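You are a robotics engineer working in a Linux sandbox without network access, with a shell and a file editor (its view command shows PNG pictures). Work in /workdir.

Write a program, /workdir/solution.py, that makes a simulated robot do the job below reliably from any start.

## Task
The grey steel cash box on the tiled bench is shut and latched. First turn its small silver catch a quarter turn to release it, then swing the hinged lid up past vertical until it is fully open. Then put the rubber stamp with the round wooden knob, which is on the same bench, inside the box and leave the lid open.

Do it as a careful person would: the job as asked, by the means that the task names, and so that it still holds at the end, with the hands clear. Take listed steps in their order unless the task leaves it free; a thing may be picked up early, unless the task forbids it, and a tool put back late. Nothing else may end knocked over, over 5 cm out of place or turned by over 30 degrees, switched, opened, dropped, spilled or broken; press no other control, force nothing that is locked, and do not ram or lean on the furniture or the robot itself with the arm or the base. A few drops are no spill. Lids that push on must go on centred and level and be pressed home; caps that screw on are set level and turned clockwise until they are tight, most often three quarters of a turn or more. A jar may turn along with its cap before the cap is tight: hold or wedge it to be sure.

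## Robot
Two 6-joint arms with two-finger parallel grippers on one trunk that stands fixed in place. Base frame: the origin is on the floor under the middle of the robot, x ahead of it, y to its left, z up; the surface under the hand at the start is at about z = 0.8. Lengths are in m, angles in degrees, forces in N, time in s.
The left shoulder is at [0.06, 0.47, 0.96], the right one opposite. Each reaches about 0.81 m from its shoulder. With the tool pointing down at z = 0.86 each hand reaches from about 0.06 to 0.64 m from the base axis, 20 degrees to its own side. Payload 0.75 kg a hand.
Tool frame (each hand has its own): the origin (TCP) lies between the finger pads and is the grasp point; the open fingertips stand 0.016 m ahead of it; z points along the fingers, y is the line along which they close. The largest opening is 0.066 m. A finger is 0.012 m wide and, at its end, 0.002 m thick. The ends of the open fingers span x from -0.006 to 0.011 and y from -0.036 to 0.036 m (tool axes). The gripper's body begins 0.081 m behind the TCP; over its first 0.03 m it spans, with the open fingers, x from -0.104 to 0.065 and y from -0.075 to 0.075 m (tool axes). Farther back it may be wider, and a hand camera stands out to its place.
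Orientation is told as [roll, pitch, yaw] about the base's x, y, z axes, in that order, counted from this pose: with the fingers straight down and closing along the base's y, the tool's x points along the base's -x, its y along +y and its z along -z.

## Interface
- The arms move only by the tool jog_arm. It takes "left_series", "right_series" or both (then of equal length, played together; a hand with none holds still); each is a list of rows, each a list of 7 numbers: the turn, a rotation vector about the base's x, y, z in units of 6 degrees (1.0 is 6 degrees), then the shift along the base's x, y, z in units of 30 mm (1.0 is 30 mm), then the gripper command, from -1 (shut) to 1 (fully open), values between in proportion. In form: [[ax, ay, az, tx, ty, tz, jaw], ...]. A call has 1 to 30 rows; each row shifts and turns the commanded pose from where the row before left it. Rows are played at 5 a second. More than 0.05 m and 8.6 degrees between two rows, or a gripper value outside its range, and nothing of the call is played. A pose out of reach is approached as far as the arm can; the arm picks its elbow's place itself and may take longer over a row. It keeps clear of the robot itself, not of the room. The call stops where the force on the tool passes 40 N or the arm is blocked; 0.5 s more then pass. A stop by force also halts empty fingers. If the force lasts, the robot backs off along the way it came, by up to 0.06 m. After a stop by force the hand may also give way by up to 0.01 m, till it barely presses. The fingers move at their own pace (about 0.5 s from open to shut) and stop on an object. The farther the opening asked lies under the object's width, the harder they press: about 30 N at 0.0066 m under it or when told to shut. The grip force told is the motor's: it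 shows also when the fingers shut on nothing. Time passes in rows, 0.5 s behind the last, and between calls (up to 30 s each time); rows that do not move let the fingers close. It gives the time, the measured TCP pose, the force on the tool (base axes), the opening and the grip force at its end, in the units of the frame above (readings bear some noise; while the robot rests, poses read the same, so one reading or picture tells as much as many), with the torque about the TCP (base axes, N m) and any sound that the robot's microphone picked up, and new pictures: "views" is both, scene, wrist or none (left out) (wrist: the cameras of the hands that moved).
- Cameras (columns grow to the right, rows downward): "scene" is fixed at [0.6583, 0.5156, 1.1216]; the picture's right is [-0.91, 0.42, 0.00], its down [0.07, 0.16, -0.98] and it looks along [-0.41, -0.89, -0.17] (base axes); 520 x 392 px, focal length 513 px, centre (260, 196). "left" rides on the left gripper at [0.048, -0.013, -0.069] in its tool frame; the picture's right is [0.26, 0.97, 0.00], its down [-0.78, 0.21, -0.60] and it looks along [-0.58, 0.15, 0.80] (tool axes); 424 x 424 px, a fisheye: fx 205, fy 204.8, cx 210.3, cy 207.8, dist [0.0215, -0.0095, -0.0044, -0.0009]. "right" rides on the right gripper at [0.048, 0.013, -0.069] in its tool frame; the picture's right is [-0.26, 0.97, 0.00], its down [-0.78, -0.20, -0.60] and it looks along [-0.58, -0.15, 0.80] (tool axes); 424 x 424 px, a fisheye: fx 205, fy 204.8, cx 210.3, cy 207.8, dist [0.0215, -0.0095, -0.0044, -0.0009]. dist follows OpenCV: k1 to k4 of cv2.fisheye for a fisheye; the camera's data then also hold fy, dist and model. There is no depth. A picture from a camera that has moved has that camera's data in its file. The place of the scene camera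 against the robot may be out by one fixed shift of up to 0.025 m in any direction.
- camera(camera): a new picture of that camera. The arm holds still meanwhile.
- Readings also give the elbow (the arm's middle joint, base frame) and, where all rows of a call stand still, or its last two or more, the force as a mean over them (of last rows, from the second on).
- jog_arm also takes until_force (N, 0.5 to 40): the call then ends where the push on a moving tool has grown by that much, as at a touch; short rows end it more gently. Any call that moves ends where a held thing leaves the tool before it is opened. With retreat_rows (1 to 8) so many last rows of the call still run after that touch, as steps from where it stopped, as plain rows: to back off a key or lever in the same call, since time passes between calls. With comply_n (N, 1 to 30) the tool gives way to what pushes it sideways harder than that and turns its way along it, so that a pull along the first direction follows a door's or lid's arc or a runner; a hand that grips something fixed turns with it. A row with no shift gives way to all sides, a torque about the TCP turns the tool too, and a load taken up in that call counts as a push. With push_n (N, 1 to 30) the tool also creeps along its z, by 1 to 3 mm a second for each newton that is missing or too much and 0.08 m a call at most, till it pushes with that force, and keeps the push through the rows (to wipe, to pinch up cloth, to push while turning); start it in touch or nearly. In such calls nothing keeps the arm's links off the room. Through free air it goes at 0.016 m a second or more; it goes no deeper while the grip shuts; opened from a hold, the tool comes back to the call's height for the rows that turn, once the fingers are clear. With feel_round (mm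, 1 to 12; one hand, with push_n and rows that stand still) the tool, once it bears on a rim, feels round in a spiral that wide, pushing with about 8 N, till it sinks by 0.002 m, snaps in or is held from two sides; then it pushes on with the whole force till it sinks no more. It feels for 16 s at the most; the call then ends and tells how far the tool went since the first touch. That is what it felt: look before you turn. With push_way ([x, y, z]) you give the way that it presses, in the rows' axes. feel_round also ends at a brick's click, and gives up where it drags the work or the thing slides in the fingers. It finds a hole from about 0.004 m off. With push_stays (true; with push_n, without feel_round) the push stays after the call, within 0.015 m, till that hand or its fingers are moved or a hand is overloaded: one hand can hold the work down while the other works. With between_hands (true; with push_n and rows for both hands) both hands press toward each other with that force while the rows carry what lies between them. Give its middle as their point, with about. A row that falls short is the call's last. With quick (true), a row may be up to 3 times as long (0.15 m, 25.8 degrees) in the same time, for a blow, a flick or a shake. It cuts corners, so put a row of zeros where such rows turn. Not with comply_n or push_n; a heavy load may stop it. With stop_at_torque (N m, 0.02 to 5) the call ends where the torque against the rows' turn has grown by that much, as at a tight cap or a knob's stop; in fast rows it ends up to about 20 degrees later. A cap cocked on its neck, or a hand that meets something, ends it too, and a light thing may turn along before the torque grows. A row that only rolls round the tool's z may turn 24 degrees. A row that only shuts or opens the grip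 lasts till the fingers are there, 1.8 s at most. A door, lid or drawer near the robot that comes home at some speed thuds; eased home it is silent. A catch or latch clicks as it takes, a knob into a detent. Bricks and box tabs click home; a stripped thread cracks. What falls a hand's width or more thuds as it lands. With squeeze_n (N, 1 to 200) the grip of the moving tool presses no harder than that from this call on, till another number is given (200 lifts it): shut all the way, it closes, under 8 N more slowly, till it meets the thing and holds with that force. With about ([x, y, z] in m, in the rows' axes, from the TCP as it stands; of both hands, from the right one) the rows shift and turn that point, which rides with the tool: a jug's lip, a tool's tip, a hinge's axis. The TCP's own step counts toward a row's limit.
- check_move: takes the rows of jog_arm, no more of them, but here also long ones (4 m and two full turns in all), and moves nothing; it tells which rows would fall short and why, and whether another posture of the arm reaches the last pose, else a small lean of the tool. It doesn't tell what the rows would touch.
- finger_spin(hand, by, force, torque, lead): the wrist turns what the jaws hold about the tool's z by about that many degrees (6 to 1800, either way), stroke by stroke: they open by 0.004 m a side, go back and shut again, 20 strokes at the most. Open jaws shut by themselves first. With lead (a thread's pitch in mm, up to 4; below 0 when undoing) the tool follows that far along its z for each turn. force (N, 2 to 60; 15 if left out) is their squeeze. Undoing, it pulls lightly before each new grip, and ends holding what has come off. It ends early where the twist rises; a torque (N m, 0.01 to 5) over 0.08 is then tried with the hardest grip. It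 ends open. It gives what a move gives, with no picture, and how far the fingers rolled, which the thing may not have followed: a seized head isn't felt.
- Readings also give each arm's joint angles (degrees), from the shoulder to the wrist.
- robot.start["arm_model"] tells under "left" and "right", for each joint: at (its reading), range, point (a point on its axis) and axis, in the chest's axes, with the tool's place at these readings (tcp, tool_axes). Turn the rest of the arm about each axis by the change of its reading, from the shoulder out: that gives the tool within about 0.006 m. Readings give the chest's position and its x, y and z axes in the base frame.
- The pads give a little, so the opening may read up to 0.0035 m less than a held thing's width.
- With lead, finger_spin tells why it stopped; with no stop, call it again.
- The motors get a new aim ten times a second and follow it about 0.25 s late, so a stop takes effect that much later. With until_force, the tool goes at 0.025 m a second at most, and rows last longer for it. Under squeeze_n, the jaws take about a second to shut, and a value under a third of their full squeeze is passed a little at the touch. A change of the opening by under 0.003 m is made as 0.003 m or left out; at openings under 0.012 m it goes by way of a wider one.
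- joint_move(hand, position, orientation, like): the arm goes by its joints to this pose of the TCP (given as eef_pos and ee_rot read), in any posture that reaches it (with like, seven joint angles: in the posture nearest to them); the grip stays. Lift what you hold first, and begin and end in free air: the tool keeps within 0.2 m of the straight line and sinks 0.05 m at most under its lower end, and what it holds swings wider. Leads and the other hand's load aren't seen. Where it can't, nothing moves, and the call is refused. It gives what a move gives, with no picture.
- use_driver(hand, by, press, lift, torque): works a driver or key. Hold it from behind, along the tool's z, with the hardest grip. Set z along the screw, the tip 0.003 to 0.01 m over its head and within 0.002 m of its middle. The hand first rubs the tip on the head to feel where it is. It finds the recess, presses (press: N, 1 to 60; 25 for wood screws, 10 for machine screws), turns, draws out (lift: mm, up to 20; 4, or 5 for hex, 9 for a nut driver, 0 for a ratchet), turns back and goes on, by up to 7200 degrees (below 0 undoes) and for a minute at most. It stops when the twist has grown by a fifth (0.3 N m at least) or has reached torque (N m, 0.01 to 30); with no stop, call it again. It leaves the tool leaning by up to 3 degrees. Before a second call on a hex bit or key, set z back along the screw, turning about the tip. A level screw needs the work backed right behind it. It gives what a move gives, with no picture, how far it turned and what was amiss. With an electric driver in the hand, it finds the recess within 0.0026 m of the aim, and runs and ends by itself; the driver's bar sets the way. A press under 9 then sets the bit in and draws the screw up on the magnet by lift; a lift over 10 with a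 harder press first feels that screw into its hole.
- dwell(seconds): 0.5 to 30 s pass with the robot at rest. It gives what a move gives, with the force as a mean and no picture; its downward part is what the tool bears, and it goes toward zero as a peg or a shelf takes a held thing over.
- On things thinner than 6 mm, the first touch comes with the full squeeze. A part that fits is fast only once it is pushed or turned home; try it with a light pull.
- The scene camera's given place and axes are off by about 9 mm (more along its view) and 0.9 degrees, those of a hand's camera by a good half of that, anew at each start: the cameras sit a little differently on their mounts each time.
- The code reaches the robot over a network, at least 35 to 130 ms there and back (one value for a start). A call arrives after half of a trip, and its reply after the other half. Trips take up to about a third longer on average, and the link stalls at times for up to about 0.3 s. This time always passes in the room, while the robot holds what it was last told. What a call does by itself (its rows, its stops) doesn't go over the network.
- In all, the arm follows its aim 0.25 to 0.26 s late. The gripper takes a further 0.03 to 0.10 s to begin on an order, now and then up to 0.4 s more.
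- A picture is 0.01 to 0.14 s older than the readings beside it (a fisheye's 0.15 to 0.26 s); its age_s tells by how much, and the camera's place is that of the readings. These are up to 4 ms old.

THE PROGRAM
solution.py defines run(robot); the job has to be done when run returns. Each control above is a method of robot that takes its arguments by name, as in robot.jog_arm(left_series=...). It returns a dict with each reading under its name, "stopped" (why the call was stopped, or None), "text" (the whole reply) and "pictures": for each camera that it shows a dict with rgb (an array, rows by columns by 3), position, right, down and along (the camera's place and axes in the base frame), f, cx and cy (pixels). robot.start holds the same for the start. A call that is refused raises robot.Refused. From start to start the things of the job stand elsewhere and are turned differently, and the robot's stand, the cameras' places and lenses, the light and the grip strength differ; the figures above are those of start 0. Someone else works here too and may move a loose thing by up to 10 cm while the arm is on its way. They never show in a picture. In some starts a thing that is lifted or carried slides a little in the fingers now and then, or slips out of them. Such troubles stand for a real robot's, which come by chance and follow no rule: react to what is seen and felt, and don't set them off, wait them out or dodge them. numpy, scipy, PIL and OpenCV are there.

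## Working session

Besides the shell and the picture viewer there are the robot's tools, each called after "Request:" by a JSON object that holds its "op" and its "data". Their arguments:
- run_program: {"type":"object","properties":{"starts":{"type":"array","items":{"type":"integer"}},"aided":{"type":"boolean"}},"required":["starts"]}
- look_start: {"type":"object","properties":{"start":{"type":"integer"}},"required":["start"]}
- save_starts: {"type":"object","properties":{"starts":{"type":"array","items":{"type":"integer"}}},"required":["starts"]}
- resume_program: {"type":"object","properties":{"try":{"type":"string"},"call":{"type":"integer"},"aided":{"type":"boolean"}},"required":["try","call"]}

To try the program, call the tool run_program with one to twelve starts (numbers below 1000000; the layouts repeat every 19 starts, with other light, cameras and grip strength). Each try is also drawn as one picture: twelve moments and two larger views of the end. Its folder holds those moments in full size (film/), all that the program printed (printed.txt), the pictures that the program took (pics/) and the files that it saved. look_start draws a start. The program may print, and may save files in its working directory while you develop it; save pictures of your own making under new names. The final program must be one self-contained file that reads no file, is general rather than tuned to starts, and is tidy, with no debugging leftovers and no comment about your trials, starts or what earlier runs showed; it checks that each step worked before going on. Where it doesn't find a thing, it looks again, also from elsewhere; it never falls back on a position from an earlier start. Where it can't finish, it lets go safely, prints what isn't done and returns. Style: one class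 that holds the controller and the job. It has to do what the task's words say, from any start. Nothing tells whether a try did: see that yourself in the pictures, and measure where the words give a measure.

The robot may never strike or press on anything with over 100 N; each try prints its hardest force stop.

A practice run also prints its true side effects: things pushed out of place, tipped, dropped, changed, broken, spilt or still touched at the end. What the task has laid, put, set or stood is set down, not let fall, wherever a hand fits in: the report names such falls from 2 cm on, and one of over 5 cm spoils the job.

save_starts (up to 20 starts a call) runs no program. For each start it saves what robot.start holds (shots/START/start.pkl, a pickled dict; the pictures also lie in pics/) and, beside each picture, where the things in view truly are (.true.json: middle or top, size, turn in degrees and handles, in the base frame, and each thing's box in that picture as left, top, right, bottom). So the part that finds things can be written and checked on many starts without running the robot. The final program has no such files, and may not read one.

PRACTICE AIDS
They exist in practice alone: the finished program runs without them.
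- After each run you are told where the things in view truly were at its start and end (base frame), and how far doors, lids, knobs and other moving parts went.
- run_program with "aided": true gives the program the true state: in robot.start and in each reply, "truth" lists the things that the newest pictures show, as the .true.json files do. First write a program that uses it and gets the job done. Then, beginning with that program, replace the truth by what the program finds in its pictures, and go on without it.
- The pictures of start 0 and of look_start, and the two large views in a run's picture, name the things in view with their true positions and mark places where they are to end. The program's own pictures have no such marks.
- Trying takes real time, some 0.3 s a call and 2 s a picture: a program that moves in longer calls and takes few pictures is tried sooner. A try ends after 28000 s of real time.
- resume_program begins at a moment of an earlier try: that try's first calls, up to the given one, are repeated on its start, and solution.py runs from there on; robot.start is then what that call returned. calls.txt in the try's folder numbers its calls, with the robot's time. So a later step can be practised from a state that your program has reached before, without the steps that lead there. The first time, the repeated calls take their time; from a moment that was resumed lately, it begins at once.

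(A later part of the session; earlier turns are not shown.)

```bash
cd /workdir && ls && wc -l src/*.py && cat src/a_head.py
```

```text
__pycache__
dev
mk.sh
mkdrop.sh
mkhalf.sh
pics
runs
shots
solution.py
src
start0
  354 src/a_head.py
  439 src/b_see.py
  209 src/c_move.py
  141 src/d_plan.py
  260 src/e_job.py
    4 src/f_run.py
 1407 total
"""Unlatch the cash box, swing its lid fully open and put the rubber stamp inside.

The hand cameras are calibrated on the robot's own fingers. The box is found by
fitting its edges and the stamp by fitting its outline, anew before each touch.
Lengths are in m and angles in degrees, except in the estimator (radians).
"""
from contextlib import suppress
from functools import lru_cache, partial
from itertools import product
from types import SimpleNamespace

import cv2
import numpy as np
from scipy.ndimage import gaussian_filter1d, maximum_filter
from scipy.spatial.distance import cdist
from scipy.spatial.transform import Rotation

X, Y, Z = np.eye(3)

# The workplace: the bench with what lies flat on it, the robot's platform and trunk, the goods at the far side.
BENCH, CARTON = 0.8, 0.625
WORK_LOW, WORK_HIGH = np.array([0.2, -0.55]), np.array([0.67, 0.35])
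FIXED_BLOCKS = {"bench": ([-0.3, -1.0, 0.5], [1.2, 1.0, BENCH + 0.016]),
                "platform": ([-0.3, -0.7, 0.5], [0.17, 0.7, 0.84]),
                "trunk": ([-0.3, -0.12, 0.5], [0.08, 0.12, 1.5]),
                "carton": ([CARTON, -0.45, 0.5], [1.2, -0.05, 0.94]),
                "goods": ([0.68, -1.0, 0.5], [1.2, 1.0, 0.95])}

# Viewpoints for a search: hand, place looked at, distance, lean and swing.
BOX_VIEWS = [("left", (0.44, 0.03), 0.42, 25, 0), ("right", (0.44, 0.0), 0.42, 25, 0),
             ("left", (0.48, 0.1), 0.36, 15, 30), ("right", (0.38, -0.12), 0.36, 15, -30),
             ("left", (0.34, 0.0), 0.38, 15, -15), ("left", (0.44, 0.22), 0.4, 10, 0)]
STAMP_VIEWS = [("right", (0.42, -0.25), 0.36, 15, 0), ("right", (0.38, -0.08), 0.34, 15, 0),
               ("left", (0.4, 0.15), 0.36, 15, 0), ("right", (0.54, -0.3), 0.32, 20, 0),
               ("right", (0.32, -0.4), 0.32, 10, 0), ("left", (0.54, 0.0), 0.32, 30, 0)]

# The arms. Joints: waist, shoulder, elbow, forearm roll, wrist bend, wrist roll.
SIDE = {"left": 1, "right": -1}
OTHER = {"left": "right", "right": "left"}
SHOULDER = {hand: np.array([0.06, 0.47 * side, 0.96]) for hand, side in SIDE.items()}
UPPER_ARM, FOREARM, HAND_LENGTH, ELBOW_OFFSET = 0.3059, 0.3, 0.1997, 11.3
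JOINT_LOW = np.array([-150, -95, 33, -125, 18, -165])
JOINT_HIGH = np.array([150, 64, 150, 125, 118, 165])
DEAD_BAND = np.array([0.15, 1.3, 0.45, 0.25, 0.35, 0.3])
PARKED = {hand: np.array([-20 * side, -35, 125, 0, 65, 0]) for hand, side in SIDE.items()}
STILL = np.zeros(6)
MAX_GAP = 0.066
TIPS = np.array([0.0027, 0.0, 0.016])
POSE_SPREAD = np.array([0.0035] * 3 + [0.05] * 3)
MOUNT_SPREAD = np.array([0.005] * 3 + [0.008] * 3)
SLOT = {"left": slice(3, 9), "right": slice(9, 15)}

# The cash box in its own frame: origin under its middle, x to its front, z up.
BOX_X, BOX_Y, RIM, LID_TOP, WALL = 0.0745, 0.1, 0.063, 0.067, 0.002
TAB_X, TAB_Y = 0.0927, 0.0247
HINGE = np.array([-0.0767, 0.0, RIM])
PIVOT = np.array([0.083, 0.064, 0.0])
LID_OPEN, CATCH_OPEN = 100, 90

# The extra room that the arms leave behind the open lid, where a light touch would shut it.
LID_BERTH = 0.014

# The stamp in its own frame: origin under its block, z up through the knob.
KNOB = np.array([0.0, 0.0, 0.061])
KNOB_RADIUS = 0.015
STAMP_MIDDLE = np.array([0.0, 0.0, 0.036])
RESTING_SPREAD = np.array([0.1, 0.1, 0.005, 0.06, 0.06, 10])
STAMP_SPHERES = np.array([[-0.018, 0, 0.014, 0.019], [0.018, 0, 0.014, 0.019], [0, 0, 0.04, 0.012], [*KNOB, 0.017]])
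HELD_SPREAD = np.array([0.005] * 3 + [0.2] * 3)

# How the hand works: its openings, its press on the catch (N), and the lid angles that the fingers pass through.
CATCH_GAP, FORK_GAP, KNOB_GAP = 0.024, 0.05, 0.052
CATCH_PRESSES = (15, 11, 8)
FORK_BELOW, LID_AJAR = -2, 13
LID_ARC = np.r_[0:14:1.5, 16:85:3, 85:LID_OPEN + 2]

# The distances from its goal at which the hand takes a fresh look.
CATCH_STOPS = (0.05, 0.035, 0.022)
FORK_STOPS = (0.073, 0.061, 0.049, 0.037, 0.025)
KNOB_STOPS = (0.09, 0.065, 0.045)

# How high the stamp is lifted off the bench, and how high it comes in over the box's floor.
LIFT, PLACE_ABOVE = 0.05, 0.095

# Spots on the box's floor with their costs; the cost of passing the stamp on by way of the bench, once and again.
BOX_SPOTS = [(200 * np.hypot(x - 0.005, y), np.array([x, y, WALL]))
             for x in (0.005, -0.018, 0.024) for y in (0, -0.025, 0.025, -0.048, 0.048)]
RELAY_COST, SECOND_RELAY_COST = 55, 200

# How many steps, repeated ones included, are tried before the job is given up.
MAX_STEPS = 16


def sin(deg):
    return np.sin(np.radians(deg))


def cos(deg):
    return np.cos(np.radians(deg))


def ry(deg):
    c, s = cos(deg), sin(deg)
    return np.array([[c, 0, s], [0, 1, 0], [-s, 0, c]])


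def rz(deg):
    c, s = cos(deg), sin(deg)
    return np.array([[c, -s, 0], [s, c, 0], [0, 0, 1]])


def turn(vector):
    return cv2.Rodrigues(np.asarray(vector, float))[0]


def turn_between(start, end):
    return Rotation.from_matrix(end @ start.T).as_rotvec()


def unit(vectors):
    return vectors / (np.linalg.norm(vectors, axis=-1, keepdims=True) + 1e-12)


def wrap(deg):
    return (deg + 180) % 360 - 180


def bearing(vector):
    return np.degrees(np.arctan2(vector[1], vector[0]))


def leaning(heading, lean):
    """The direction that leans from straight down toward a heading."""
    return rz(heading) @ [sin(lean), 0, -cos(lean)]


def tool_axes(aim, closing):
    """The tool's axes with the fingers along aim, closing as near as may be along closing."""
    y = unit(closing - aim * (closing @ aim))
    return np.column_stack([np.cross(y, aim), y, aim])


def forward(hand, joints):
    """The elbow, the wrist, the TCP and the tool's axes at these joint angles."""
    waist, shoulder, elbow, roll, bend, spin = joints
    lower = rz(waist) @ ry(shoulder + elbow)
    axes = lower @ rz(roll) @ ry(bend) @ rz(spin)
    at_elbow = SHOULDER[hand] + UPPER_ARM * rz(waist) @ ry(shoulder + ELBOW_OFFSET)[:, 2]
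    at_wrist = at_elbow + FOREARM * lower[:, 2]
    return at_elbow, at_wrist, at_wrist + HAND_LENGTH * axes[:, 2], axes


def inverse(hand, tcp, axes):
    """The joint angles for a pose; a pose too far away gives the stretched arm."""
    wrist = tcp - HAND_LENGTH * axes[:, 2] - SHOULDER[hand]
    fold = (wrist @ wrist - UPPER_ARM ** 2 - FOREARM ** 2) / (2 * UPPER_ARM * FOREARM)
    fold = np.degrees(np.arccos(np.clip(fold, -1, 1)))
    slope = (bearing([wrist[2], np.hypot(*wrist[:2])])
             - bearing([UPPER_ARM + FOREARM * cos(fold), FOREARM * sin(fold)]))
    rest = (rz(bearing(wrist)) @ ry(slope + fold)).T @ axes
    return np.array([bearing(wrist), slope - ELBOW_OFFSET, fold + ELBOW_OFFSET, bearing(rest[:, 2]),
                     np.degrees(np.arccos(np.clip(rest[2, 2], -1, 1))),
                     bearing([-rest[2, 0], rest[2, 1]])])


def strain(joints):
    """How awkward a posture is; infinite where it is too near the arm's limits."""
    if (joints < JOINT_LOW).any() or (joints > JOINT_HIGH).any():
        return np.inf
    return (0.08 * abs(joints[3]) + 0.4 * max(0, 60 - joints[2]) + 1.5 * max(0, 47 - joints[2])
            + 0.3 * max(0, 35 - joints[4]) + 0.1 * max(0, abs(joints[5]) - 130))


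def rows_between(start, end, step):
    """Rows of jog_arm, without the gripper's value, that lead from one pose to another."""
    rotation, shift = np.degrees(turn_between(start[1], end[1])), end[0] - start[0]
    count = int(np.ceil(max(np.linalg.norm(rotation) / 7, np.linalg.norm(shift) / step, 1)))
    return [np.concatenate([rotation / 6, shift / 0.03]) / count] * count


def finger_section(gap, depth):
    """The corners of a finger's cross-section, so far behind its tip (tool frame)."""
    xs = -0.0021 - 0.362 * depth, 0.0076 + 0.203 * depth
    ys = gap / 2 + 0.1 * depth, gap / 2 + 0.002 + 0.432 * min(depth, 0.05)
    return np.array([[x, y, TIPS[2] - depth] for x in xs for y in ys])


@lru_cache(maxsize=None)
def hand_spheres(gap):
    """Spheres (x, y, z, radius) that fill the gripper, in the tool frame."""
    spheres = [[x, y, -0.097, 0.019] for x in (-0.014, 0.014) for y in np.linspace(-0.06, 0.06, 6)]
    spheres += [[0.047, y, z, 0.02] for y in (-0.015, 0.015) for z in (-0.08, -0.1)]
    spheres += [[x, 0, z, 0.027] for x in (-0.05, -0.08) for z in (-0.105, -0.135)]
    spheres += [[0, 0, z, 0.04] for z in (-0.135, -0.165, -0.2)]
    for depth in (0.002, 0.009, 0.018, 0.029, 0.042, 0.057, 0.075):
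        corners = finger_section(gap, depth)
        (x0, y0, z), (x1, y1, _) = corners[0], corners[3]
        radius = (y1 - y0) / 2 + 0.001
        spheres += [[x, side * (y0 + y1) / 2, z, radius]
                    for x in np.linspace(x0 + radius, x1 - radius, 3) for side in (1, -1)]
    return np.array(spheres)


def block(low, high, axes=np.eye(3), origin=np.zeros(3)):
    """A cuboid as its middle, axes and half sizes."""
    low, high = np.array(low, float), np.array(high, float)
    return origin + axes @ (low + high) / 2, axes, (high - low) / 2


def block_corners(cuboid):
    middle, axes, half = cuboid
    return middle + (np.array(list(product((-1, 1), repeat=3))) * half) @ axes.T


def box_blocks(lid, catch):
    """The parts of the box in its own frame, with lid and catch at these angles."""
    back, front, swing = HINGE[0] + BOX_X, BOX_X - HINGE[0], ry(-lid)
    parts = {
        "body": block([-BOX_X, -BOX_Y, 0], [BOX_X, BOX_Y, RIM if lid else LID_TOP]),
        "tab": block([front, -TAB_Y, 0], [TAB_X - HINGE[0], TAB_Y, LID_TOP - RIM], swing, HINGE),
        "tongue": block([-0.027, -0.0048, 0.068], [0.0085, 0.0048, 0.071], rz(catch), PIVOT),
        "wing": block([-0.0146, -0.0018, 0.071], [0.0078, 0.0018, 0.0843], rz(catch), PIVOT),
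        "bracket": block([-0.0085, -0.008, 0.045], [0.007, 0.008, 0.06], origin=PIVOT)}
    if lid:
        parts["lid"] = block([-back, -BOX_Y, 0], [front, BOX_Y, LID_TOP - RIM], swing, HINGE)
    return parts


def edge_samples(cuboid, spacing, eye):
    """Points along a cuboid's edges, with the edges' directions.

    A face seen almost edge-on gives only its near edge, and edges in the bench's shadow give few points.
    """
    middle, axes, half = cuboid
    points, directions = [], []
    for axis, a, b in product(range(3), (-1, 1), (-1, 1)):
        sides = np.roll([0.0, a, b], axis)
        on_bench = middle[2] + sides[2] * half[2] < 0.001
        count = int(2 * half[axis] / (3 * spacing if on_bench else spacing))
        local = (sides + np.outer((2 * np.arange(count) + 1) / max(count, 1) - 1, np.eye(3)[axis])) * half
        sight = (eye - middle) @ axes - local
        widths = 2 * np.delete(half, axis)[::-1] * unit(np.delete(sight * sides, axis, 1))
        local = local[(widths.min(1) > 0) | (widths.max(1) > 0.03 * np.linalg.norm(sight, axis=1))]
        points.append(middle + local @ axes.T)
        directions.append(np.tile(axes[:, axis], (len(local), 1)))
    return np.concatenate(points), np.concatenate(directions)


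def in_sight(points, eye, cuboids):
    """Which of the points no cuboid hides from the eye."""
    seen = np.ones(len(points), bool)
    for middle, axes, half in cuboids:
        start, way = (points - middle) @ axes, (eye - points) @ axes + 1e-12
        near, far = (-half + 1e-4 - start) / way, (half - 1e-4 - start) / way
        seen &= np.minimum(near, far).max(1).clip(0) >= np.maximum(near, far).min(1).clip(None, 1)
    return seen


def stamp_hulls():
    """Point sets whose convex hulls make up the stamp: block, neck and knob."""
    def rings(profile):
        return np.array([[r * cos(a), r * sin(a), z] for z, r in profile for a in range(0, 360, 24)])
    ball = [(KNOB[2] + KNOB_RADIUS * sin(a), KNOB_RADIUS * cos(a)) for a in range(-30, 91, 20)]
    return [block_corners(block([-0.0295, -0.014, 0.004], [0.0295, 0.014, 0.015])),
            rings([(0.015, 0.006), (0.036, 0.006)]), rings([(0.036, 0.006)] + ball)]


STAMP_HULLS = stamp_hulls()
STAMP_POINTS = np.concatenate(STAMP_HULLS + [STAMP_HULLS[0][::2] * [1, 1, 0]])
STAMP_RESTS = [np.eye(3), ry(90) @ rz(90), ry(106)]
REST_HEIGHTS = [((STAMP_MIDDLE - STAMP_POINTS) @ axes[2]).max() for axes in STAMP_RESTS]
UPRIGHT = 0


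def project(lens, points):
    """Fisheye pixels of points in the camera's frame."""
    radius = np.hypot(points[..., 0], points[..., 1]) + 1e-12
    angle = np.arctan2(radius, points[..., 2])
    bent = angle * np.polyval(lens.bend, np.minimum(angle, 1.4) ** 2)
    return points[..., :2] * (bent / radius)[..., None] * lens.focus + lens.centre


def pixel_rays(lens, shape):
    """The direction of each pixel in the camera's frame."""
    flat = (np.dstack(np.meshgrid(np.arange(shape[1]), np.arange(shape[0]))) - lens.centre) / lens.focus
    angles = np.linspace(0, 1.4, 200)
    angle = np.interp(np.linalg.norm(flat, axis=2), angles * np.polyval(lens.bend, angles ** 2), angles)
    return np.dstack([unit(flat) * np.sin(angle)[..., None], np.cos(angle)])


def sample(image, pixels, outside=0):
    if not pixels.size:
        return np.zeros(pixels.shape[:2] + image.shape[2:])
    pixels = pixels.astype(np.float32)
    return cv2.remap(image, pixels[..., 0], pixels[..., 1], cv2.INTER_LINEAR, borderValue=outside)


def fill_hull(image, pixels):
    cv2.fillConvexPoly(image, cv2.convexHull(np.round(pixels * 16).astype(np.int32)), 1, shift=4)


def grow(mask, pixels):
    shape = cv2.getStructuringElement(cv2.MORPH_ELLIPSE, (2 * pixels + 1,) * 2)
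    return cv2.dilate(mask.astype(np.uint8), shape) > 0


def match_edges(view, hidden, points, directions, reach):
    """For model edge points (camera frame): the picture's edge nearby, its normal and its weight."""
    pixels = project(view.lens, points)
    along = unit(project(view.lens, points + 1e-4 * directions) - pixels)
    normal = along[:, ::-1] * [1, -1]
    lines = pixels[:, None] + np.arange(-reach - 2, reach + 3)[:, None] * normal[:, None]
    profile = sum(sample(view.colour, lines + k * along[:, None]) for k in (-1.3, 0, 1.3)) / 3
    slope = np.linalg.norm(profile[:, 2:] - profile[:, :-2], axis=2) / 3.46
    before, here, after = slope[:, :-2], slope[:, 1:-1], slope[:, 2:]
    offset = np.arange(-reach, reach + 1) + np.clip(
        0.5 * (before - after) / np.minimum(before - 2 * here + after, -1e-6), -0.5, 0.5)
    covered = sample(hidden, lines[:, 2:-2], 1) > 0
    strength = np.where((here >= before) & (here > after) & ~covered, here, 0)
    appeal = np.minimum(strength, 0.04 + 0.2 * strength) * np.exp(-(offset / (0.9 * reach)) ** 2)
    best = np.arange(len(points)), appeal.argmax(1)
    return SimpleNamespace(pixels=pixels + offset[best][:, None] * normal, normal=normal, miss=offset[best],
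                           weight=np.clip(strength[best] / 0.025, 0, 1) ** 2 * ~covered[:, reach],
                           seen=~covered[:, reach])


def fit_edges(view, hidden, place, start, mean, cov, reaches, noise):
    """Fit a model to a picture's edges, under a prior.

    place(x) gives the model's edge points and directions in the camera's frame. The result holds
    the parameters, and the picture's own information about them as a quadratic form.
    """
    x, prior = start.copy(), np.linalg.inv(cov)
    for reach in reaches:
        match = match_edges(view, hidden, *place(x), reach)

        def misses(at):
            return ((project(view.lens, place(at)[0]) - match.pixels) * match.normal).sum(1)

        miss = misses(x)
        jacobian = np.column_stack([(misses(x + 1e-6 * d) - miss) / 1e-6 for d in np.eye(len(x))])
        step = np.zeros(len(x))
        for _ in range(4):
            weight = match.weight / (1 + ((miss + jacobian @ step) / (0.25 * reach)) ** 2) / noise ** 2
            info, pull = jacobian.T @ (jacobian * weight[:, None]), -jacobian.T @ (weight * miss)
            step = np.linalg.solve(info + prior, pull + prior @ (mean - x))
        x += step
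    return SimpleNamespace(x=x, info=info, pull=pull - info @ step)


def edge_support(view, hidden, points, directions):
    """How many model edge points lie on an edge of the picture, and how many are in view."""
    match = match_edges(view, hidden, points, directions, 3)
    return (match.weight * np.exp(-(match.miss / 1.5) ** 4)).sum(), match.seen.sum()
```

```bash
cd /workdir && cat src/d_plan.py
```

```text
    # ---------------------------------------------------------------- poses for the three steps

    def catch_pose(self, plan, angle, back=0.0):
        """The fingers astride the catch's wing, with the catch at this angle."""
        along = self.box_frame()[1] @ rz(angle) @ X
        axes = tool_axes(plan.aim, plan.flip * np.cross(plan.aim, along))
        wing = self.on_box(PIVOT + 0.079 * Z) - 0.002 * along
        return wing + (0.004 - back) * plan.aim - axes @ TIPS, axes

    def plan_catch(self):
        """Choose the hand and its lean for turning the catch."""
        pivot, across = self.on_box(PIVOT), self.box_frame()[1] @ rz(self.catch) @ Y
        touching, options = ("body", "tab", "tongue", "wing", "bracket"), []
        scenes = {hand: self.obstacles(hand, None, touching, other_parked=True) for hand in SIDE}
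        for hand, lean, aside, flip in product(SIDE, range(0, 56, 4), range(-45, 46, 15), (1, -1)):
            aim = leaning(bearing(pivot - SHOULDER[hand]) + aside, lean)
            plan = SimpleNamespace(hand=hand, aim=aim, flip=flip)
            pose = self.catch_pose(plan, self.catch, 0.05)
            options.append((lean + 25 * abs(aim @ across) + self.detour(hand, pose), plan))

        def cost_of(plan):
            poses = [self.catch_pose(plan, angle, back) for angle, back in (
                (self.catch, 0.045), (self.catch, 0), (50, 0), (100, 0), (100, 0.04))]
            return self.cost(plan.hand, poses, scenes[plan.hand], CATCH_GAP)

        return self.cheapest(options, cost_of)[0]

    def fork_pose(self, plan, lid, back=0.0):
        """The open fingers round the tab, the lower one under it, with the lid at this angle.

        A pitch is the fingers' slope seen along the hinge, a skew their angle toward the hinge's line.
        Where reach is short, the fingers go deeper and slide along the raised lid's edge.
        Drawn back, they also rise, so that they come in over the box's top.
        """
        pitch, skew = plan.first + (plan.last - plan.first) * np.clip(lid / LID_OPEN, 0, 1)
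        origin, box = self.box_frame()
        ahead, upward = ry(-pitch) @ -X, ry(-pitch) @ Z
        aim = box @ (ahead * cos(skew) + Y * sin(skew))
        axes = tool_axes(aim, plan.flip * box @ upward)
        depth = np.interp(lid, [10, 25], [0.0135 / cos(pitch), 0.044 if plan.slide else 0.028])
        tip = (HINGE + ry(-lid) @ X * (TAB_X - HINGE[0]) + np.interp(lid, [25, 55], [0, plan.slide]) * Y
               - (depth - 0.004 * abs(sin(skew))) * ry(-max(pitch, lid)) @ X)
        away = back * aim - 0.5 * max(0, back - FORK_STOPS[-1]) * Z
        return origin + box @ (tip + upward * FORK_GAP / 2) - axes @ TIPS - away, axes

    def plan_lid(self):
        """Choose the hand and how it leans at the start and the end of the lid's swing."""
        options = []
        for hand, flip in product(SIDE, (1, -1)):
            scenes = {lid: self.obstacles(hand, lid, ("body", "lid", "tab"), other_parked=True)
                      for lid in (0, 20, 40, 60, 80, LID_OPEN)}

            def rated(lid, pitches, ideal, weight, slide=0):
                found = []
                for lean in map(np.array, product(pitches, range(-60, 61, 10))):
                    plan = SimpleNamespace(first=lean, last=lean, flip=flip, slide=slide)
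                    poses = [self.fork_pose(plan, lid or FORK_BELOW, back) for back in (0, 0.045)]
                    found.append((weight * abs(lean[0] - ideal) + 0.008 * lean[1] ** 2 + 300 * abs(slide)
                                  + self.detour(hand, poses[1]) * (lid == 0)
                                  + self.cost(hand, poses, scenes[lid], FORK_GAP), lean, slide))
                return [entry for entry in sorted(found, key=lambda entry: entry[0])[:10] if entry[0] < np.inf]

            starts = rated(0, range(25, 51, 5), 36, 1.0)
            ends = [end for slide in (0, -0.07, 0.07) for end in rated(LID_OPEN, range(5, 76, 10), 55, 0.4, slide)]
            for (cost_0, first, _), (cost_1, last, slide) in product(starts, ends):
                plan = SimpleNamespace(hand=hand, flip=flip, first=first, last=last, slide=slide, scenes=scenes)
                options.append((cost_0 + cost_1 + 0.05 * abs(first - last).sum(), plan))

        def cost_of(plan):
            return max(self.cost(plan.hand, [self.fork_pose(plan, a) for a in (lid - 1, lid)],
                                 plan.scenes[lid], FORK_GAP) for lid in (20, 40, 60, 80)) / 2

        return self.cheapest(options, cost_of)[0]

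    def pick_pose(self, plan, back=0.0):
        """The open fingers either side of the stamp's knob."""
        knob = self.stamp.origin + self.stamp.axes @ KNOB
        knob[2] = max(knob[2], BENCH + 0.021)
        return knob - plan.axes @ [0.001, 0, back], plan.axes

    def held_stamp(self, tcp, axes):
        """The stamp's origin and axes in the frame of a tool that grips it at this pose."""
        return (self.stamp.origin - tcp) @ axes, axes.T @ self.stamp.axes

    def place_pose(self, plan, above=0.0):
        """The tool's pose that rests the held stamp on the plan's spot, which is given in the box's frame."""
        points = (plan.held[0] + STAMP_POINTS @ plan.held[1].T) @ plan.axes.T
        middle = (points.min(0) + points.max(0)) / 2
        return self.on_box(plan.spot + above * Z) - [middle[0], middle[1], points[:, 2].min()], plan.axes

    def bench_spots(self, hand):
        """Free spots on the bench, as (cost, spot) pairs, cheaper the nearer they are to the other arm."""
        origin, axes = self.box_frame()
        places = [np.array([x, y, BENCH]) for x in (0.31, 0.37, 0.43) for y in np.arange(-0.3, 0.11, 0.04)]
        spots = [(200 * np.linalg.norm(place - SHOULDER[OTHER[hand]]), (place - origin) @ axes) for place in places]
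        return [(cost, spot) for cost, spot in spots if (abs(spot[:2]) - [BOX_X, BOX_Y]).max() > 0.075]

    def plan_place(self, hand, axes, held, spots):
        """Choose the spot where the stamp is set down and how it is turned, as it was held or stood upright."""
        scene, options = self.obstacles(hand, None, ("stamp", "bench"), other_parked=True), []
        up = axes @ held[1][:, 2]
        righted = turn(unit(np.cross(up, Z)) * np.arccos(np.clip(up[2], -1, 1))) @ axes
        for base, yaw, (cost, spot) in product([righted] + [axes] * bool(up[2] < 0.9), range(0, 360, 15), spots):
            plan = SimpleNamespace(hand=hand, axes=rz(yaw) @ base, held=held, spot=spot)
            options.append((cost + 30 * (1 + base[2, 2]), plan))

        def cost_of(plan):
            tcp, turned = self.place_pose(plan)
            poses = [(tcp + shift, turned) for shift in (0 * Z, 0.045 * Z, PLACE_ABOVE * Z, -0.06 * turned[:, 2])]
            return self.cost(hand, poses, scene, KNOB_GAP)

        return self.cheapest(options, cost_of)

    def pick_cost(self, plan):
        """What speaks against this grip and the lift after it, with the stamp where it was last seen."""
        touching = ("stamp", "carton") + ("bench",) * (self.stamp.rest != UPRIGHT)
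        scene = self.obstacles(plan.hand, None, touching, other_parked=True)
        tcp, axes = self.pick_pose(plan)
        return self.cost(plan.hand, [self.pick_pose(plan, 0.06), (tcp, axes), (tcp + LIFT * Z, axes)], scene, KNOB_GAP)

    def plan_pick(self):
        """Choose the hand and the grip on the knob, if possible so that this hand can set it down in the box."""
        options, places = [], {}
        for hand, lean, flip in product(SIDE, range(0, 61, 10), (1, -1)):
            if self.stamp.rest == UPRIGHT:
                headings = bearing(self.stamp.origin - SHOULDER[hand]) + np.arange(-90, 91, 15)
            else:
                headings = bearing(self.stamp.axes[:, 2]) + np.array([0, 180])
            for heading in headings:
                plan = SimpleNamespace(hand=hand, axes=tool_axes(leaning(heading, lean), flip * rz(heading) @ Y),
                                       kind=(hand, lean, flip, self.stamp.rest == UPRIGHT or heading))
                options.append((0.4 * lean + 4 * (flip < 0) + self.detour(hand, self.pick_pose(plan, 0.05)), plan))

        def cost_of(plan):
            cost, held = self.pick_cost(plan), self.held_stamp(*self.pick_pose(plan))
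            if cost < np.inf and plan.kind not in places:
                places[plan.kind] = self.plan_place(plan.hand, plan.axes, held, BOX_SPOTS)[1]
            return cost + min(places.get(plan.kind, 0), SECOND_RELAY_COST if self.placed else RELAY_COST)

        return self.cheapest(options, cost_of)[0]
```

```bash
cd /workdir && cat src/e_job.py src/f_run.py
```

```text
    # ---------------------------------------------------------------- searching and closing in

    def search(self, see, viewpoints, name):
        """Look from one viewpoint after another until the thing is seen; gives that picture."""
        for hand, place, *how in viewpoints:
            view = self.look_at(hand, np.array([*place, BENCH + 0.03]), *how)
            if view is not None and see(view):
                return view
        raise RuntimeError(f"the {name} was not found")

    @staticmethod
    def views_of(place, distance, first):
        """Viewpoints from which each hand looks at a place, the given hand first."""
        return [(hand, place[:2], distance, lean, swing)
                for lean, swing in ((20, 0), (30, 30)) for hand in (first, OTHER[first])]

    def find_box(self, hand):
        """Look for the box where it was; failing that, doubt its lid or its place and search the bench."""
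        if self.box_known:
            with suppress(RuntimeError):
                return self.search(self.see_box, self.views_of(self.state, 0.38, hand), "cash box")
        if self.lid:
            return self.check_lid()
        self.box_known = False
        return self.search(self.see_box, BOX_VIEWS, "cash box")

    def find_stamp(self, hand):
        known = self.views_of(self.stamp.origin, 0.32, hand)[:2] if self.stamp is not None else []
        return self.search(self.see_stamp, known + STAMP_VIEWS, "stamp")

    def close_in(self, hand, pose_at, see, stops):
        """Near the work stop by stop, correcting the aim by each look; False if it was lost or has moved far."""
        first = pose_at(0)[0]
        self.park(OTHER[hand])
        if not self.travel(hand, self.joints_for(hand, *pose_at(stops[0]))):
            return False
        for back in stops:
            for _ in range(4):
                self.settle(hand, *pose_at(back), tolerance=0.003, tries=2)
                before = self.joints_for(hand, *pose_at(0))
                if not see(self.look(hand)) or np.linalg.norm(pose_at(0)[0] - first) > 0.035:
                    self.withdraw(hand, stops[0] - back)
                    return False
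                after = self.joints_for(hand, *pose_at(0))
                if np.linalg.norm(forward(hand, after)[2] - forward(hand, before)[2]) < 0.003:
                    break
        return True

    # ---------------------------------------------------------------- the catch

    def turn_catch(self):
        """Pinch the catch's wing, turn it, let go and measure how far it has gone."""
        plan = self.plan_catch()
        if plan is None:
            raise RuntimeError("the catch is out of reach")
        hand = plan.hand
        self.gap[hand] = CATCH_GAP
        if not self.close_in(hand, partial(self.catch_pose, plan, self.catch), self.see_box, CATCH_STOPS):
            self.find_box(hand)
            return
        self.settle(hand, *self.catch_pose(plan, self.catch))
        if 0.001 < self.set_gap(hand, 0) < 0.012:
            self.twist_wing(plan)
        self.set_gap(hand, 0.016)
        self.withdraw(hand, 0.05)
        self.check_catch(hand)

    def check_catch(self, hand):
        """Measure how far the catch is turned, after a touch that may have shifted the box."""
        self.loosen_box(0.015, 8)
        self.set_gap(hand, KNOB_GAP)
        if not self.see_catch(self.look(hand)):
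            self.search(self.see_catch, self.views_of(self.on_box(PIVOT), 0.25, hand) + BOX_VIEWS, "catch")

    def twist_wing(self, plan):
        """Turn the pinched wing to its stop, pressing down so that the light box stays put; less after a force stop."""
        poses = [self.catch_pose(plan, angle) for angle in np.linspace(self.catch, CATCH_OPEN + 8, 25)]
        press = partial(self.jog, plan.hand, push_way=[0, 0, -1])
        for force in CATCH_PRESSES:
            reached = np.argmin([np.linalg.norm(turn_between(self.pose(plan.hand)[1], axes)) for _, axes in poses])
            rows = [row for a, b in zip(poses[reached:], poses[reached + 1:]) for row in rows_between(a, b, 0.01)]
            if press([STILL] * 10, push_n=force) and press(rows, push_n=force):
                break
        press([STILL] * 15, push_n=1)

    # ---------------------------------------------------------------- the lid

    def open_lid(self):
        """Slip one finger under the lid's tab, follow the lid's arc to its stop and measure how far it is open."""
        plan = self.plan_lid()
        if plan is None:
            raise RuntimeError("the lid's tab is out of reach")
        hand, start = plan.hand, max(self.lid - 5, FORK_BELOW)
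        self.gap[hand] = FORK_GAP
        if not self.close_in(hand, partial(self.fork_pose, plan, start), self.see_box, FORK_STOPS):
            self.find_box(hand)
            return

        def swing(angles):
            self.follow(hand, [self.joints_for(hand, *self.fork_pose(plan, angle)) for angle in angles])

        self.settle(hand, *self.fork_pose(plan, start))
        if not self.lid:
            start = LID_AJAR + 1
            swing(LID_ARC[LID_ARC < start])
            if not self.lid_follows(self.look(hand)):
                swing(np.linspace(LID_AJAR, FORK_BELOW, 12))
                self.withdraw(hand, 0.05)
                self.check_catch(hand)
                self.catch = min(self.catch, CATCH_OPEN - 10)
                return
        swing(LID_ARC[LID_ARC >= start])
        self.withdraw(hand, 0.05)
        self.lid = LID_OPEN
        self.loosen_box(0.01, 5)
        self.check_lid_and_stamp(hand)

    def check_lid(self):
        """Look at the box from its front and measure how far the lid is open; gives that picture."""
        origin, axes = self.box_frame()
        hand = max(SIDE, key=lambda hand: unit(SHOULDER[hand] - origin) @ axes[:, 0])
        return self.search(self.see_lid, self.views_of(origin, 0.4, hand) + BOX_VIEWS, "lid")

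    def check_lid_and_stamp(self, hand):
        """Measure the lid and find the stamp, in one picture if that shows both."""
        if not self.see_stamp(self.check_lid()):
            self.find_stamp(hand)

    # ---------------------------------------------------------------- the stamp

    def holds_stamp(self, hand):
        return self.gap[hand] == 0 and self.now[hand + "_finger_gap"] > 0.012

    def pick_stamp(self, plan):
        """Grip the stamp's knob and lift it; tells whether the fingers closed on it."""
        def see(view):
            return self.see_stamp(view) and self.pick_cost(plan) < np.inf

        hand = plan.hand
        self.gap[hand] = KNOB_GAP
        if not self.close_in(hand, partial(self.pick_pose, plan), see, KNOB_STOPS):
            return False
        self.settle(hand, *self.pick_pose(plan), tolerance=0.002)
        if self.set_gap(hand, 0) < 0.022:
            self.set_gap(hand, KNOB_GAP)
            self.withdraw(hand, KNOB_STOPS[0])
            return False
        tcp, axes = self.pose(hand)
        self.held, self.stamp, self.placed = self.held_stamp(tcp, axes), None, False
        self.line(hand, tcp + LIFT * Z, axes)
        self.see_held_stamp(self.look(hand))
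        return True

    def carry_stamp(self, hand):
        """Bring the held stamp over the open box; gives the plan for setting it down, None if it can't go there."""
        def see(view):
            self.see_held_stamp(view)
            slid = np.linalg.norm(turn_between(plan.held[1], self.held[1])) > 0.2
            return self.holds_stamp(hand) and self.see_box(view) and not slid

        for _ in range(5):
            plan = self.plan_place(hand, self.pose(hand)[1], self.held, BOX_SPOTS)[0]
            if plan is None or not self.holds_stamp(hand):
                break
            arrived = self.close_in(hand, partial(self.place_pose, plan), see, (PLACE_ABOVE,))
            view = self.look(hand)
            if arrived:
                plan.held = self.held
                return None if self.lid_is_missing(view) else plan
            if self.holds_stamp(hand) and not self.see_box(view):
                self.find_box(hand)
        return None

    def go_to_bench(self, hand):
        """Bring the held stamp over a free spot of the bench; gives the plan for setting it down."""
        plan = self.plan_place(hand, self.pose(hand)[1], self.held, self.bench_spots(hand))[0]
        if plan is not None and self.travel(hand, self.joints_for(hand, *self.place_pose(plan, LIFT))):
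            return plan
        (tcp, axes), (origin, box) = self.pose(hand), self.box_frame()
        return SimpleNamespace(axes=axes, held=self.held, spot=(tcp - origin) @ box * [1, 1, 0])

    def lower_stamp(self, hand, plan):
        """Lower the stamp onto the plan's spot; False if it was lost or met something on the way."""
        return all(self.holds_stamp(hand) and self.settle(hand, *self.place_pose(plan, above), 0.0035, tries) < 0.018
                   for above, tries in ((0.025, 2), (-0.002, 3)))

    def set_down(self, hand, plan=None):
        """Set the stamp down as planned, else on the bench, and let go; tells whether it was held until it stood."""
        stands = plan is not None and self.lower_stamp(hand, plan)
        if not stands and self.holds_stamp(hand):
            if plan is not None:
                self.line(hand, *self.place_pose(plan, PLACE_ABOVE))
            stands = self.lower_stamp(hand, self.go_to_bench(hand))
        self.stamp = SimpleNamespace(origin=np.array([*self.pose(hand)[0][:2], BENCH]), axes=np.eye(3), rest=UPRIGHT)
        self.held = None
        self.set_gap(hand, KNOB_GAP)
        self.withdraw(hand, 0.06)
        return stands

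    def move_stamp(self):
        """Take the stamp to the box, or to where the other hand can take it on, then look where it is."""
        plan = self.plan_pick()
        if plan is None:
            raise RuntimeError("the stamp is out of reach")
        hand = plan.hand
        if self.pick_stamp(plan):
            stands = self.set_down(hand, self.carry_stamp(hand))
            self.check_lid_and_stamp(hand)
            self.placed = stands
        elif not self.see_stamp(self.look(hand)):
            self.find_stamp(hand)

    def stamp_is_inside(self):
        """Whether the stamp, where it was last seen, is within the box's walls."""
        origin, axes = self.box_frame()
        middle = (self.stamp.origin + self.stamp.axes @ STAMP_MIDDLE - origin) @ axes
        return abs(middle[0]) < BOX_X and abs(middle[1]) < BOX_Y

    # ---------------------------------------------------------------- the job

    def prepare(self):
        """Calibrate the hand cameras, then find the stamp and the box."""
        for hand in SIDE:
            self.read_picture(hand, calibrate=True)
        for hand in SIDE:
            self.set_gap(hand, CATCH_GAP)
            self.look(hand, calibrate=True)
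            self.gap[hand] = MAX_GAP
        self.find_stamp("right")
        self.find_box("left")

    def steps_left(self):
        """The steps that the pictures do not show as done, in their order."""
        steps = [("release the catch", self.turn_catch, self.lid or self.catch >= CATCH_OPEN - 7),
                 ("open the lid", self.open_lid, self.lid >= LID_OPEN - 6),
                 ("set the stamp down in the box", self.move_stamp, self.placed and self.stamp_is_inside())]
        return [(name, step) for name, step, done in steps if not done]

    def let_go(self):
        """Set down what is still held and bring both hands clear of the work."""
        for hand in SIDE:
            if self.held is not None and self.gap[hand] == 0:
                self.set_down(hand)
        for hand in SIDE:
            self.park(hand)

    def run(self):
        """Do the first step that is left, again and again; whatever stops the job, end with the hands clear."""
        try:
            self.prepare()
            for _ in range(MAX_STEPS):
                for _, step in self.steps_left()[:1]:
                    step()
        except Exception as trouble:
            print(f"Stopped: {trouble}")
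        with suppress(self.robot.Refused):
            self.let_go()
        for name, _ in self.steps_left():
            print(f"Not done: {name}")


def run(robot):
    CashBoxJob(robot).run()
```

```bash
cd /workdir && cat src/c_move.py
```

```text
    # ---------------------------------------------------------------- moving

    def jog(self, hand, rows, views="none", **options):
        """Play rows with the hand's present opening; tells whether they all ran."""
        jaw = float(2 * self.gap[hand] / MAX_GAP - 1)
        for first in range(0, len(rows), 30):
            series = [[*map(float, row), jaw] for row in rows[first:first + 30]]
            self.now = self.robot.jog_arm(**{hand + "_series": series}, views=views, **options)
            if self.now["stopped"]:
                self.lag[hand] = np.zeros(6)
                return False
        return True

    def follow(self, hand, postures, step=0.03, gain=1.0):
        """Go through these postures, aiming each joint past its goal by the lag that friction gives it."""
        start = aim = self.joints(hand)
        lag, rows = self.lag[hand], []
        last = forward(hand, aim + lag)[2:]
        for posture in postures:
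            change = wrap(posture - aim)
            moving = abs(change) > 0.06
            lag = np.where(moving, lag + gain * (np.sign(change) * DEAD_BAND - lag), lag)
            aim = np.where(moving, posture, aim)
            pose = forward(hand, aim + lag)[2:]
            rows += rows_between(last, pose, step)
            last = pose
        if not self.jog(hand, rows + [STILL]):
            return False
        end = self.joints(hand)
        arrived = wrap(end - start) * np.sign(lag) > 0.1
        self.lag[hand] = np.where(arrived, np.sign(lag) * DEAD_BAND, wrap(aim + lag - end).clip(-DEAD_BAND, DEAD_BAND))
        return True

    def line(self, hand, tcp, axes, step=0.015, gain=1.0):
        """Move the tool straight to a pose."""
        here, turned = self.pose(hand)
        rotation = turn_between(turned, axes)
        count = int(np.ceil(max(np.linalg.norm(tcp - here) / step, np.linalg.norm(rotation) / 0.1, 1)))
        postures = [self.joints_for(hand, here + (tcp - here) * t, turn(rotation * t) @ turned)
                    for t in np.arange(1, count + 1) / count]
        return self.follow(hand, postures, gain=gain)

    def settle(self, hand, tcp, axes, tolerance=0.0015, tries=5):
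        """Move straight to a pose and correct what is left; gives the remaining distance."""
        for attempt in range(tries):
            ran = self.line(hand, tcp, axes, gain=0.75 if attempt else 1.0)
            off = np.linalg.norm(self.pose(hand)[0] - tcp)
            if off < tolerance or not ran:
                break
        return off

    def withdraw(self, hand, distance):
        """Draw the tool back along its fingers."""
        tcp, axes = self.pose(hand)
        self.settle(hand, tcp - distance * axes[:, 2], axes, 0.008, 3)

    def set_gap(self, hand, gap):
        """Open or shut the fingers and wait for them; gives the opening reached."""
        self.gap[hand] = gap
        self.jog(hand, [STILL] * 4)
        return self.now[hand + "_finger_gap"]

    def look(self, hand, calibrate=False):
        self.jog(hand, [STILL], views="wrist")
        return self.read_picture(hand, calibrate)

    # ---------------------------------------------------------------- planning

    def arm_spheres(self, hand, joints, local):
        """Centres and radii of spheres that fill the forearm, and of those given in the tool frame."""
        elbow, wrist, *pose = forward(hand, joints)
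        tcp, axes = self.corrected(hand, *pose)
        return (np.concatenate([tcp + local[:, :3] @ axes.T, np.linspace(elbow, wrist, 8)]),
                np.concatenate([local[:, 3], [0.04] * 8]))

    def obstacles(self, hand, lid=None, touching=(), other_parked=False):
        """All that this arm must keep off: cuboids, some of which its fingertips may touch, and the other arm."""
        cuboids = {name: block(*limits) for name, limits in FIXED_BLOCKS.items()}
        if self.box_known:
            lid = self.lid if lid is None else lid
            parts = box_blocks(lid, self.catch)
            if lid:
                del parts["body"]
                middle, turned, half = parts["lid"]
                swell = LID_BERTH / 2 * Z * ("lid" not in touching)
                parts["lid"] = middle + turned @ swell, turned, half + swell
                for axis, side in product((0, 1), (0, 1)):
                    limits = np.array([[-BOX_X, -BOX_Y, 0], [BOX_X, BOX_Y, RIM]])
                    limits[1 - side, axis] = limits[side, axis] + WALL * (1 - 2 * side)
                    parts["wall", axis, side] = block(*limits)
            origin, axes = self.box_frame()
            for name, (middle, turned, half) in parts.items():
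                cuboids[name] = origin + axes @ middle, axes @ turned, half
        else:
            cuboids["unseen"] = block([*WORK_LOW, BENCH], [*WORK_HIGH, BENCH + 0.09])
        if self.stamp is not None:
            cuboids["stamp"] = block([-0.034, -0.02, 0], [0.034, 0.02, 0.08], self.stamp.axes, self.stamp.origin)
        other = OTHER[hand]
        middles, axes, halves = map(np.array, zip(*cuboids.values()))
        arm = self.arm_spheres(other, PARKED[other] if other_parked else self.joints(other), hand_spheres(MAX_GAP))
        return SimpleNamespace(middles=middles, axes=axes, halves=halves, arm=arm,
                               touching=np.array([name in touching for name in cuboids]))

    def clearance(self, hand, joints, scene, spheres):
        """The least distance between the arm in this posture and the obstacles."""
        centres, radii = self.arm_spheres(hand, joints, spheres)
        beyond = abs((centres - scene.middles[:, None]) @ scene.axes) - scene.halves[:, None]
        to_blocks = np.linalg.norm(beyond.clip(0), axis=2) + beyond.max(2).clip(None, 0) - radii
        to_blocks[np.ix_(scene.touching, np.flatnonzero(spheres[:, 2] > -0.035))] = np.inf
        to_arm = cdist(centres, scene.arm[0]) - radii[:, None] - scene.arm[1] - 0.015
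        return min(to_blocks.min(), to_arm.min())

    def cost(self, hand, poses, scene, gap):
        """What speaks against these poses: awkward postures and little room; infinite if one won't do."""
        postures = [self.joints_for(hand, *pose) for pose in poses]
        awkward = max(map(strain, postures))
        if awkward == np.inf or any(abs(a - b).max() > 150 for a, b in zip(postures, postures[1:])):
            return np.inf
        room = min(self.clearance(hand, joints, scene, hand_spheres(gap)) for joints in postures)
        return awkward + 1000 * max(0, 0.022 - room) if room > 0.005 else np.inf

    def detour(self, hand, pose):
        """A small cost for being far from a pose, so that a plan is kept while it is good."""
        return 0.03 * abs(self.joints_for(hand, *pose) - self.joints(hand)).max()

    @staticmethod
    def cheapest(options, cost_of):
        """The best of (base cost, option) pairs, where cost_of(option) adds to the base; None if none will do."""
        best, least = None, np.inf
        for base, option in sorted(options, key=lambda pair: pair[0]):
            if base >= least:
                break
            total = base + cost_of(option)
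            if total < least:
                best, least = option, total
        return best, least

    def route(self, hand, goal, margin):
        """Postures that lead to a goal and keep off the obstacles, or None."""
        start, scene = self.joints(hand), self.obstacles(hand)
        spheres = hand_spheres(self.gap[hand])
        if self.held is not None:
            origin, axes = self.held
            load = np.column_stack([origin + STAMP_SPHERES[:, :3] @ axes.T, STAMP_SPHERES[:, 3]])
            spheres = np.concatenate([hand_spheres(2 * KNOB_RADIUS), load])
        ends = [(forward(hand, q)[2], self.clearance(hand, q, scene, spheres)) for q in (start, goal)]

        def between(a, b):
            return np.linspace(a, b, int(np.ceil((abs(b - a) / [2, 2, 3, 5, 5, 7]).max())) + 2)[1:]

        def free(a, b):
            for joints in self.random.permutation(between(a, b)):
                tcp = forward(hand, joints)[2]
                need = min(margin, *[room - 0.003 + 0.25 * np.linalg.norm(tcp - end) for end, room in ends])
                if self.clearance(hand, joints, scene, spheres) < need:
                    return False
            return True

        def effort(via):
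            """The way's length in the joints; with a load, also how high it leads."""
            height = max(0, forward(hand, via)[2][2] - BENCH - 0.16) if self.held is not None else 0
            return np.linalg.norm(([start, goal] - via) * [1, 1, 0.7, 0.4, 0.4, 0.15], axis=1).sum() + 600 * height

        if free(start, goal):
            return between(start, goal)
        spread = np.array([20, 25, 25, 25, 25, 15]) * self.random.uniform(0.2, 1.6, (400, 1))
        vias = start + (goal - start) * self.random.uniform(0, 1, (400, 1)) + self.random.normal(0, spread)
        vias = sorted(vias.clip(JOINT_LOW + 2, JOINT_HIGH - 2), key=effort)
        leaving, arriving = [], []
        for via in vias:
            leaves, arrives = free(start, via), free(via, goal)
            ways = [[via]] if leaves and arrives else (
                [[via, b] for b in arriving[:6]] * leaves + [[a, via] for a in leaving[:6]] * arrives)
            for way in ways:
                if len(way) == 1 or free(*way):
                    stops = [start, *way, goal]
                    return np.concatenate([between(a, b) for a, b in zip(stops, stops[1:])])
            leaving += [via] * leaves
            arriving += [via] * arrives
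        return None

    def travel(self, hand, goal):
        """Bring the arm to a posture through free air; tells whether it got there."""
        for margin in (0.03, 0.022, 0.015):
            if abs(self.joints(hand) - goal).max() < 2.5:
                break
            postures = self.route(hand, goal, margin)
            if postures is not None and not self.follow(hand, postures):
                return False
        return abs(self.joints(hand) - goal).max() < 4

    def park(self, hand):
        return self.travel(hand, PARKED[hand])

    def look_at(self, hand, target, distance, lean=25, swing=0, calibrate=False):
        """Take a picture of a place from about this distance and side; None if the arm can't."""
        scene, options = self.obstacles(hand, other_parked=True), []
        for scale, tilt, aside in product((1, 0.85, 0.7, 1.2), range(0, 61, 10), range(-60, 61, 15)):
            heading = bearing(target - SHOULDER[hand]) + aside
            axes = tool_axes(leaning(heading, tilt), rz(heading) @ Y)
            tcp = target - axes @ (scale * distance * unit(np.array([-0.08, 0, 1])) + self.mounting(hand)[0])
            options.append((0.5 * abs(tilt - lean) + 0.4 * abs(aside - swing) + 50 * abs(scale - 1), (tcp, axes)))
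        pose, _ = self.cheapest(options, lambda pose: self.cost(hand, [pose], scene, MAX_GAP))
        if pose is None:
            return None
        self.park(OTHER[hand])
        self.travel(hand, self.joints_for(hand, *pose))
        return self.look(hand, calibrate)
```

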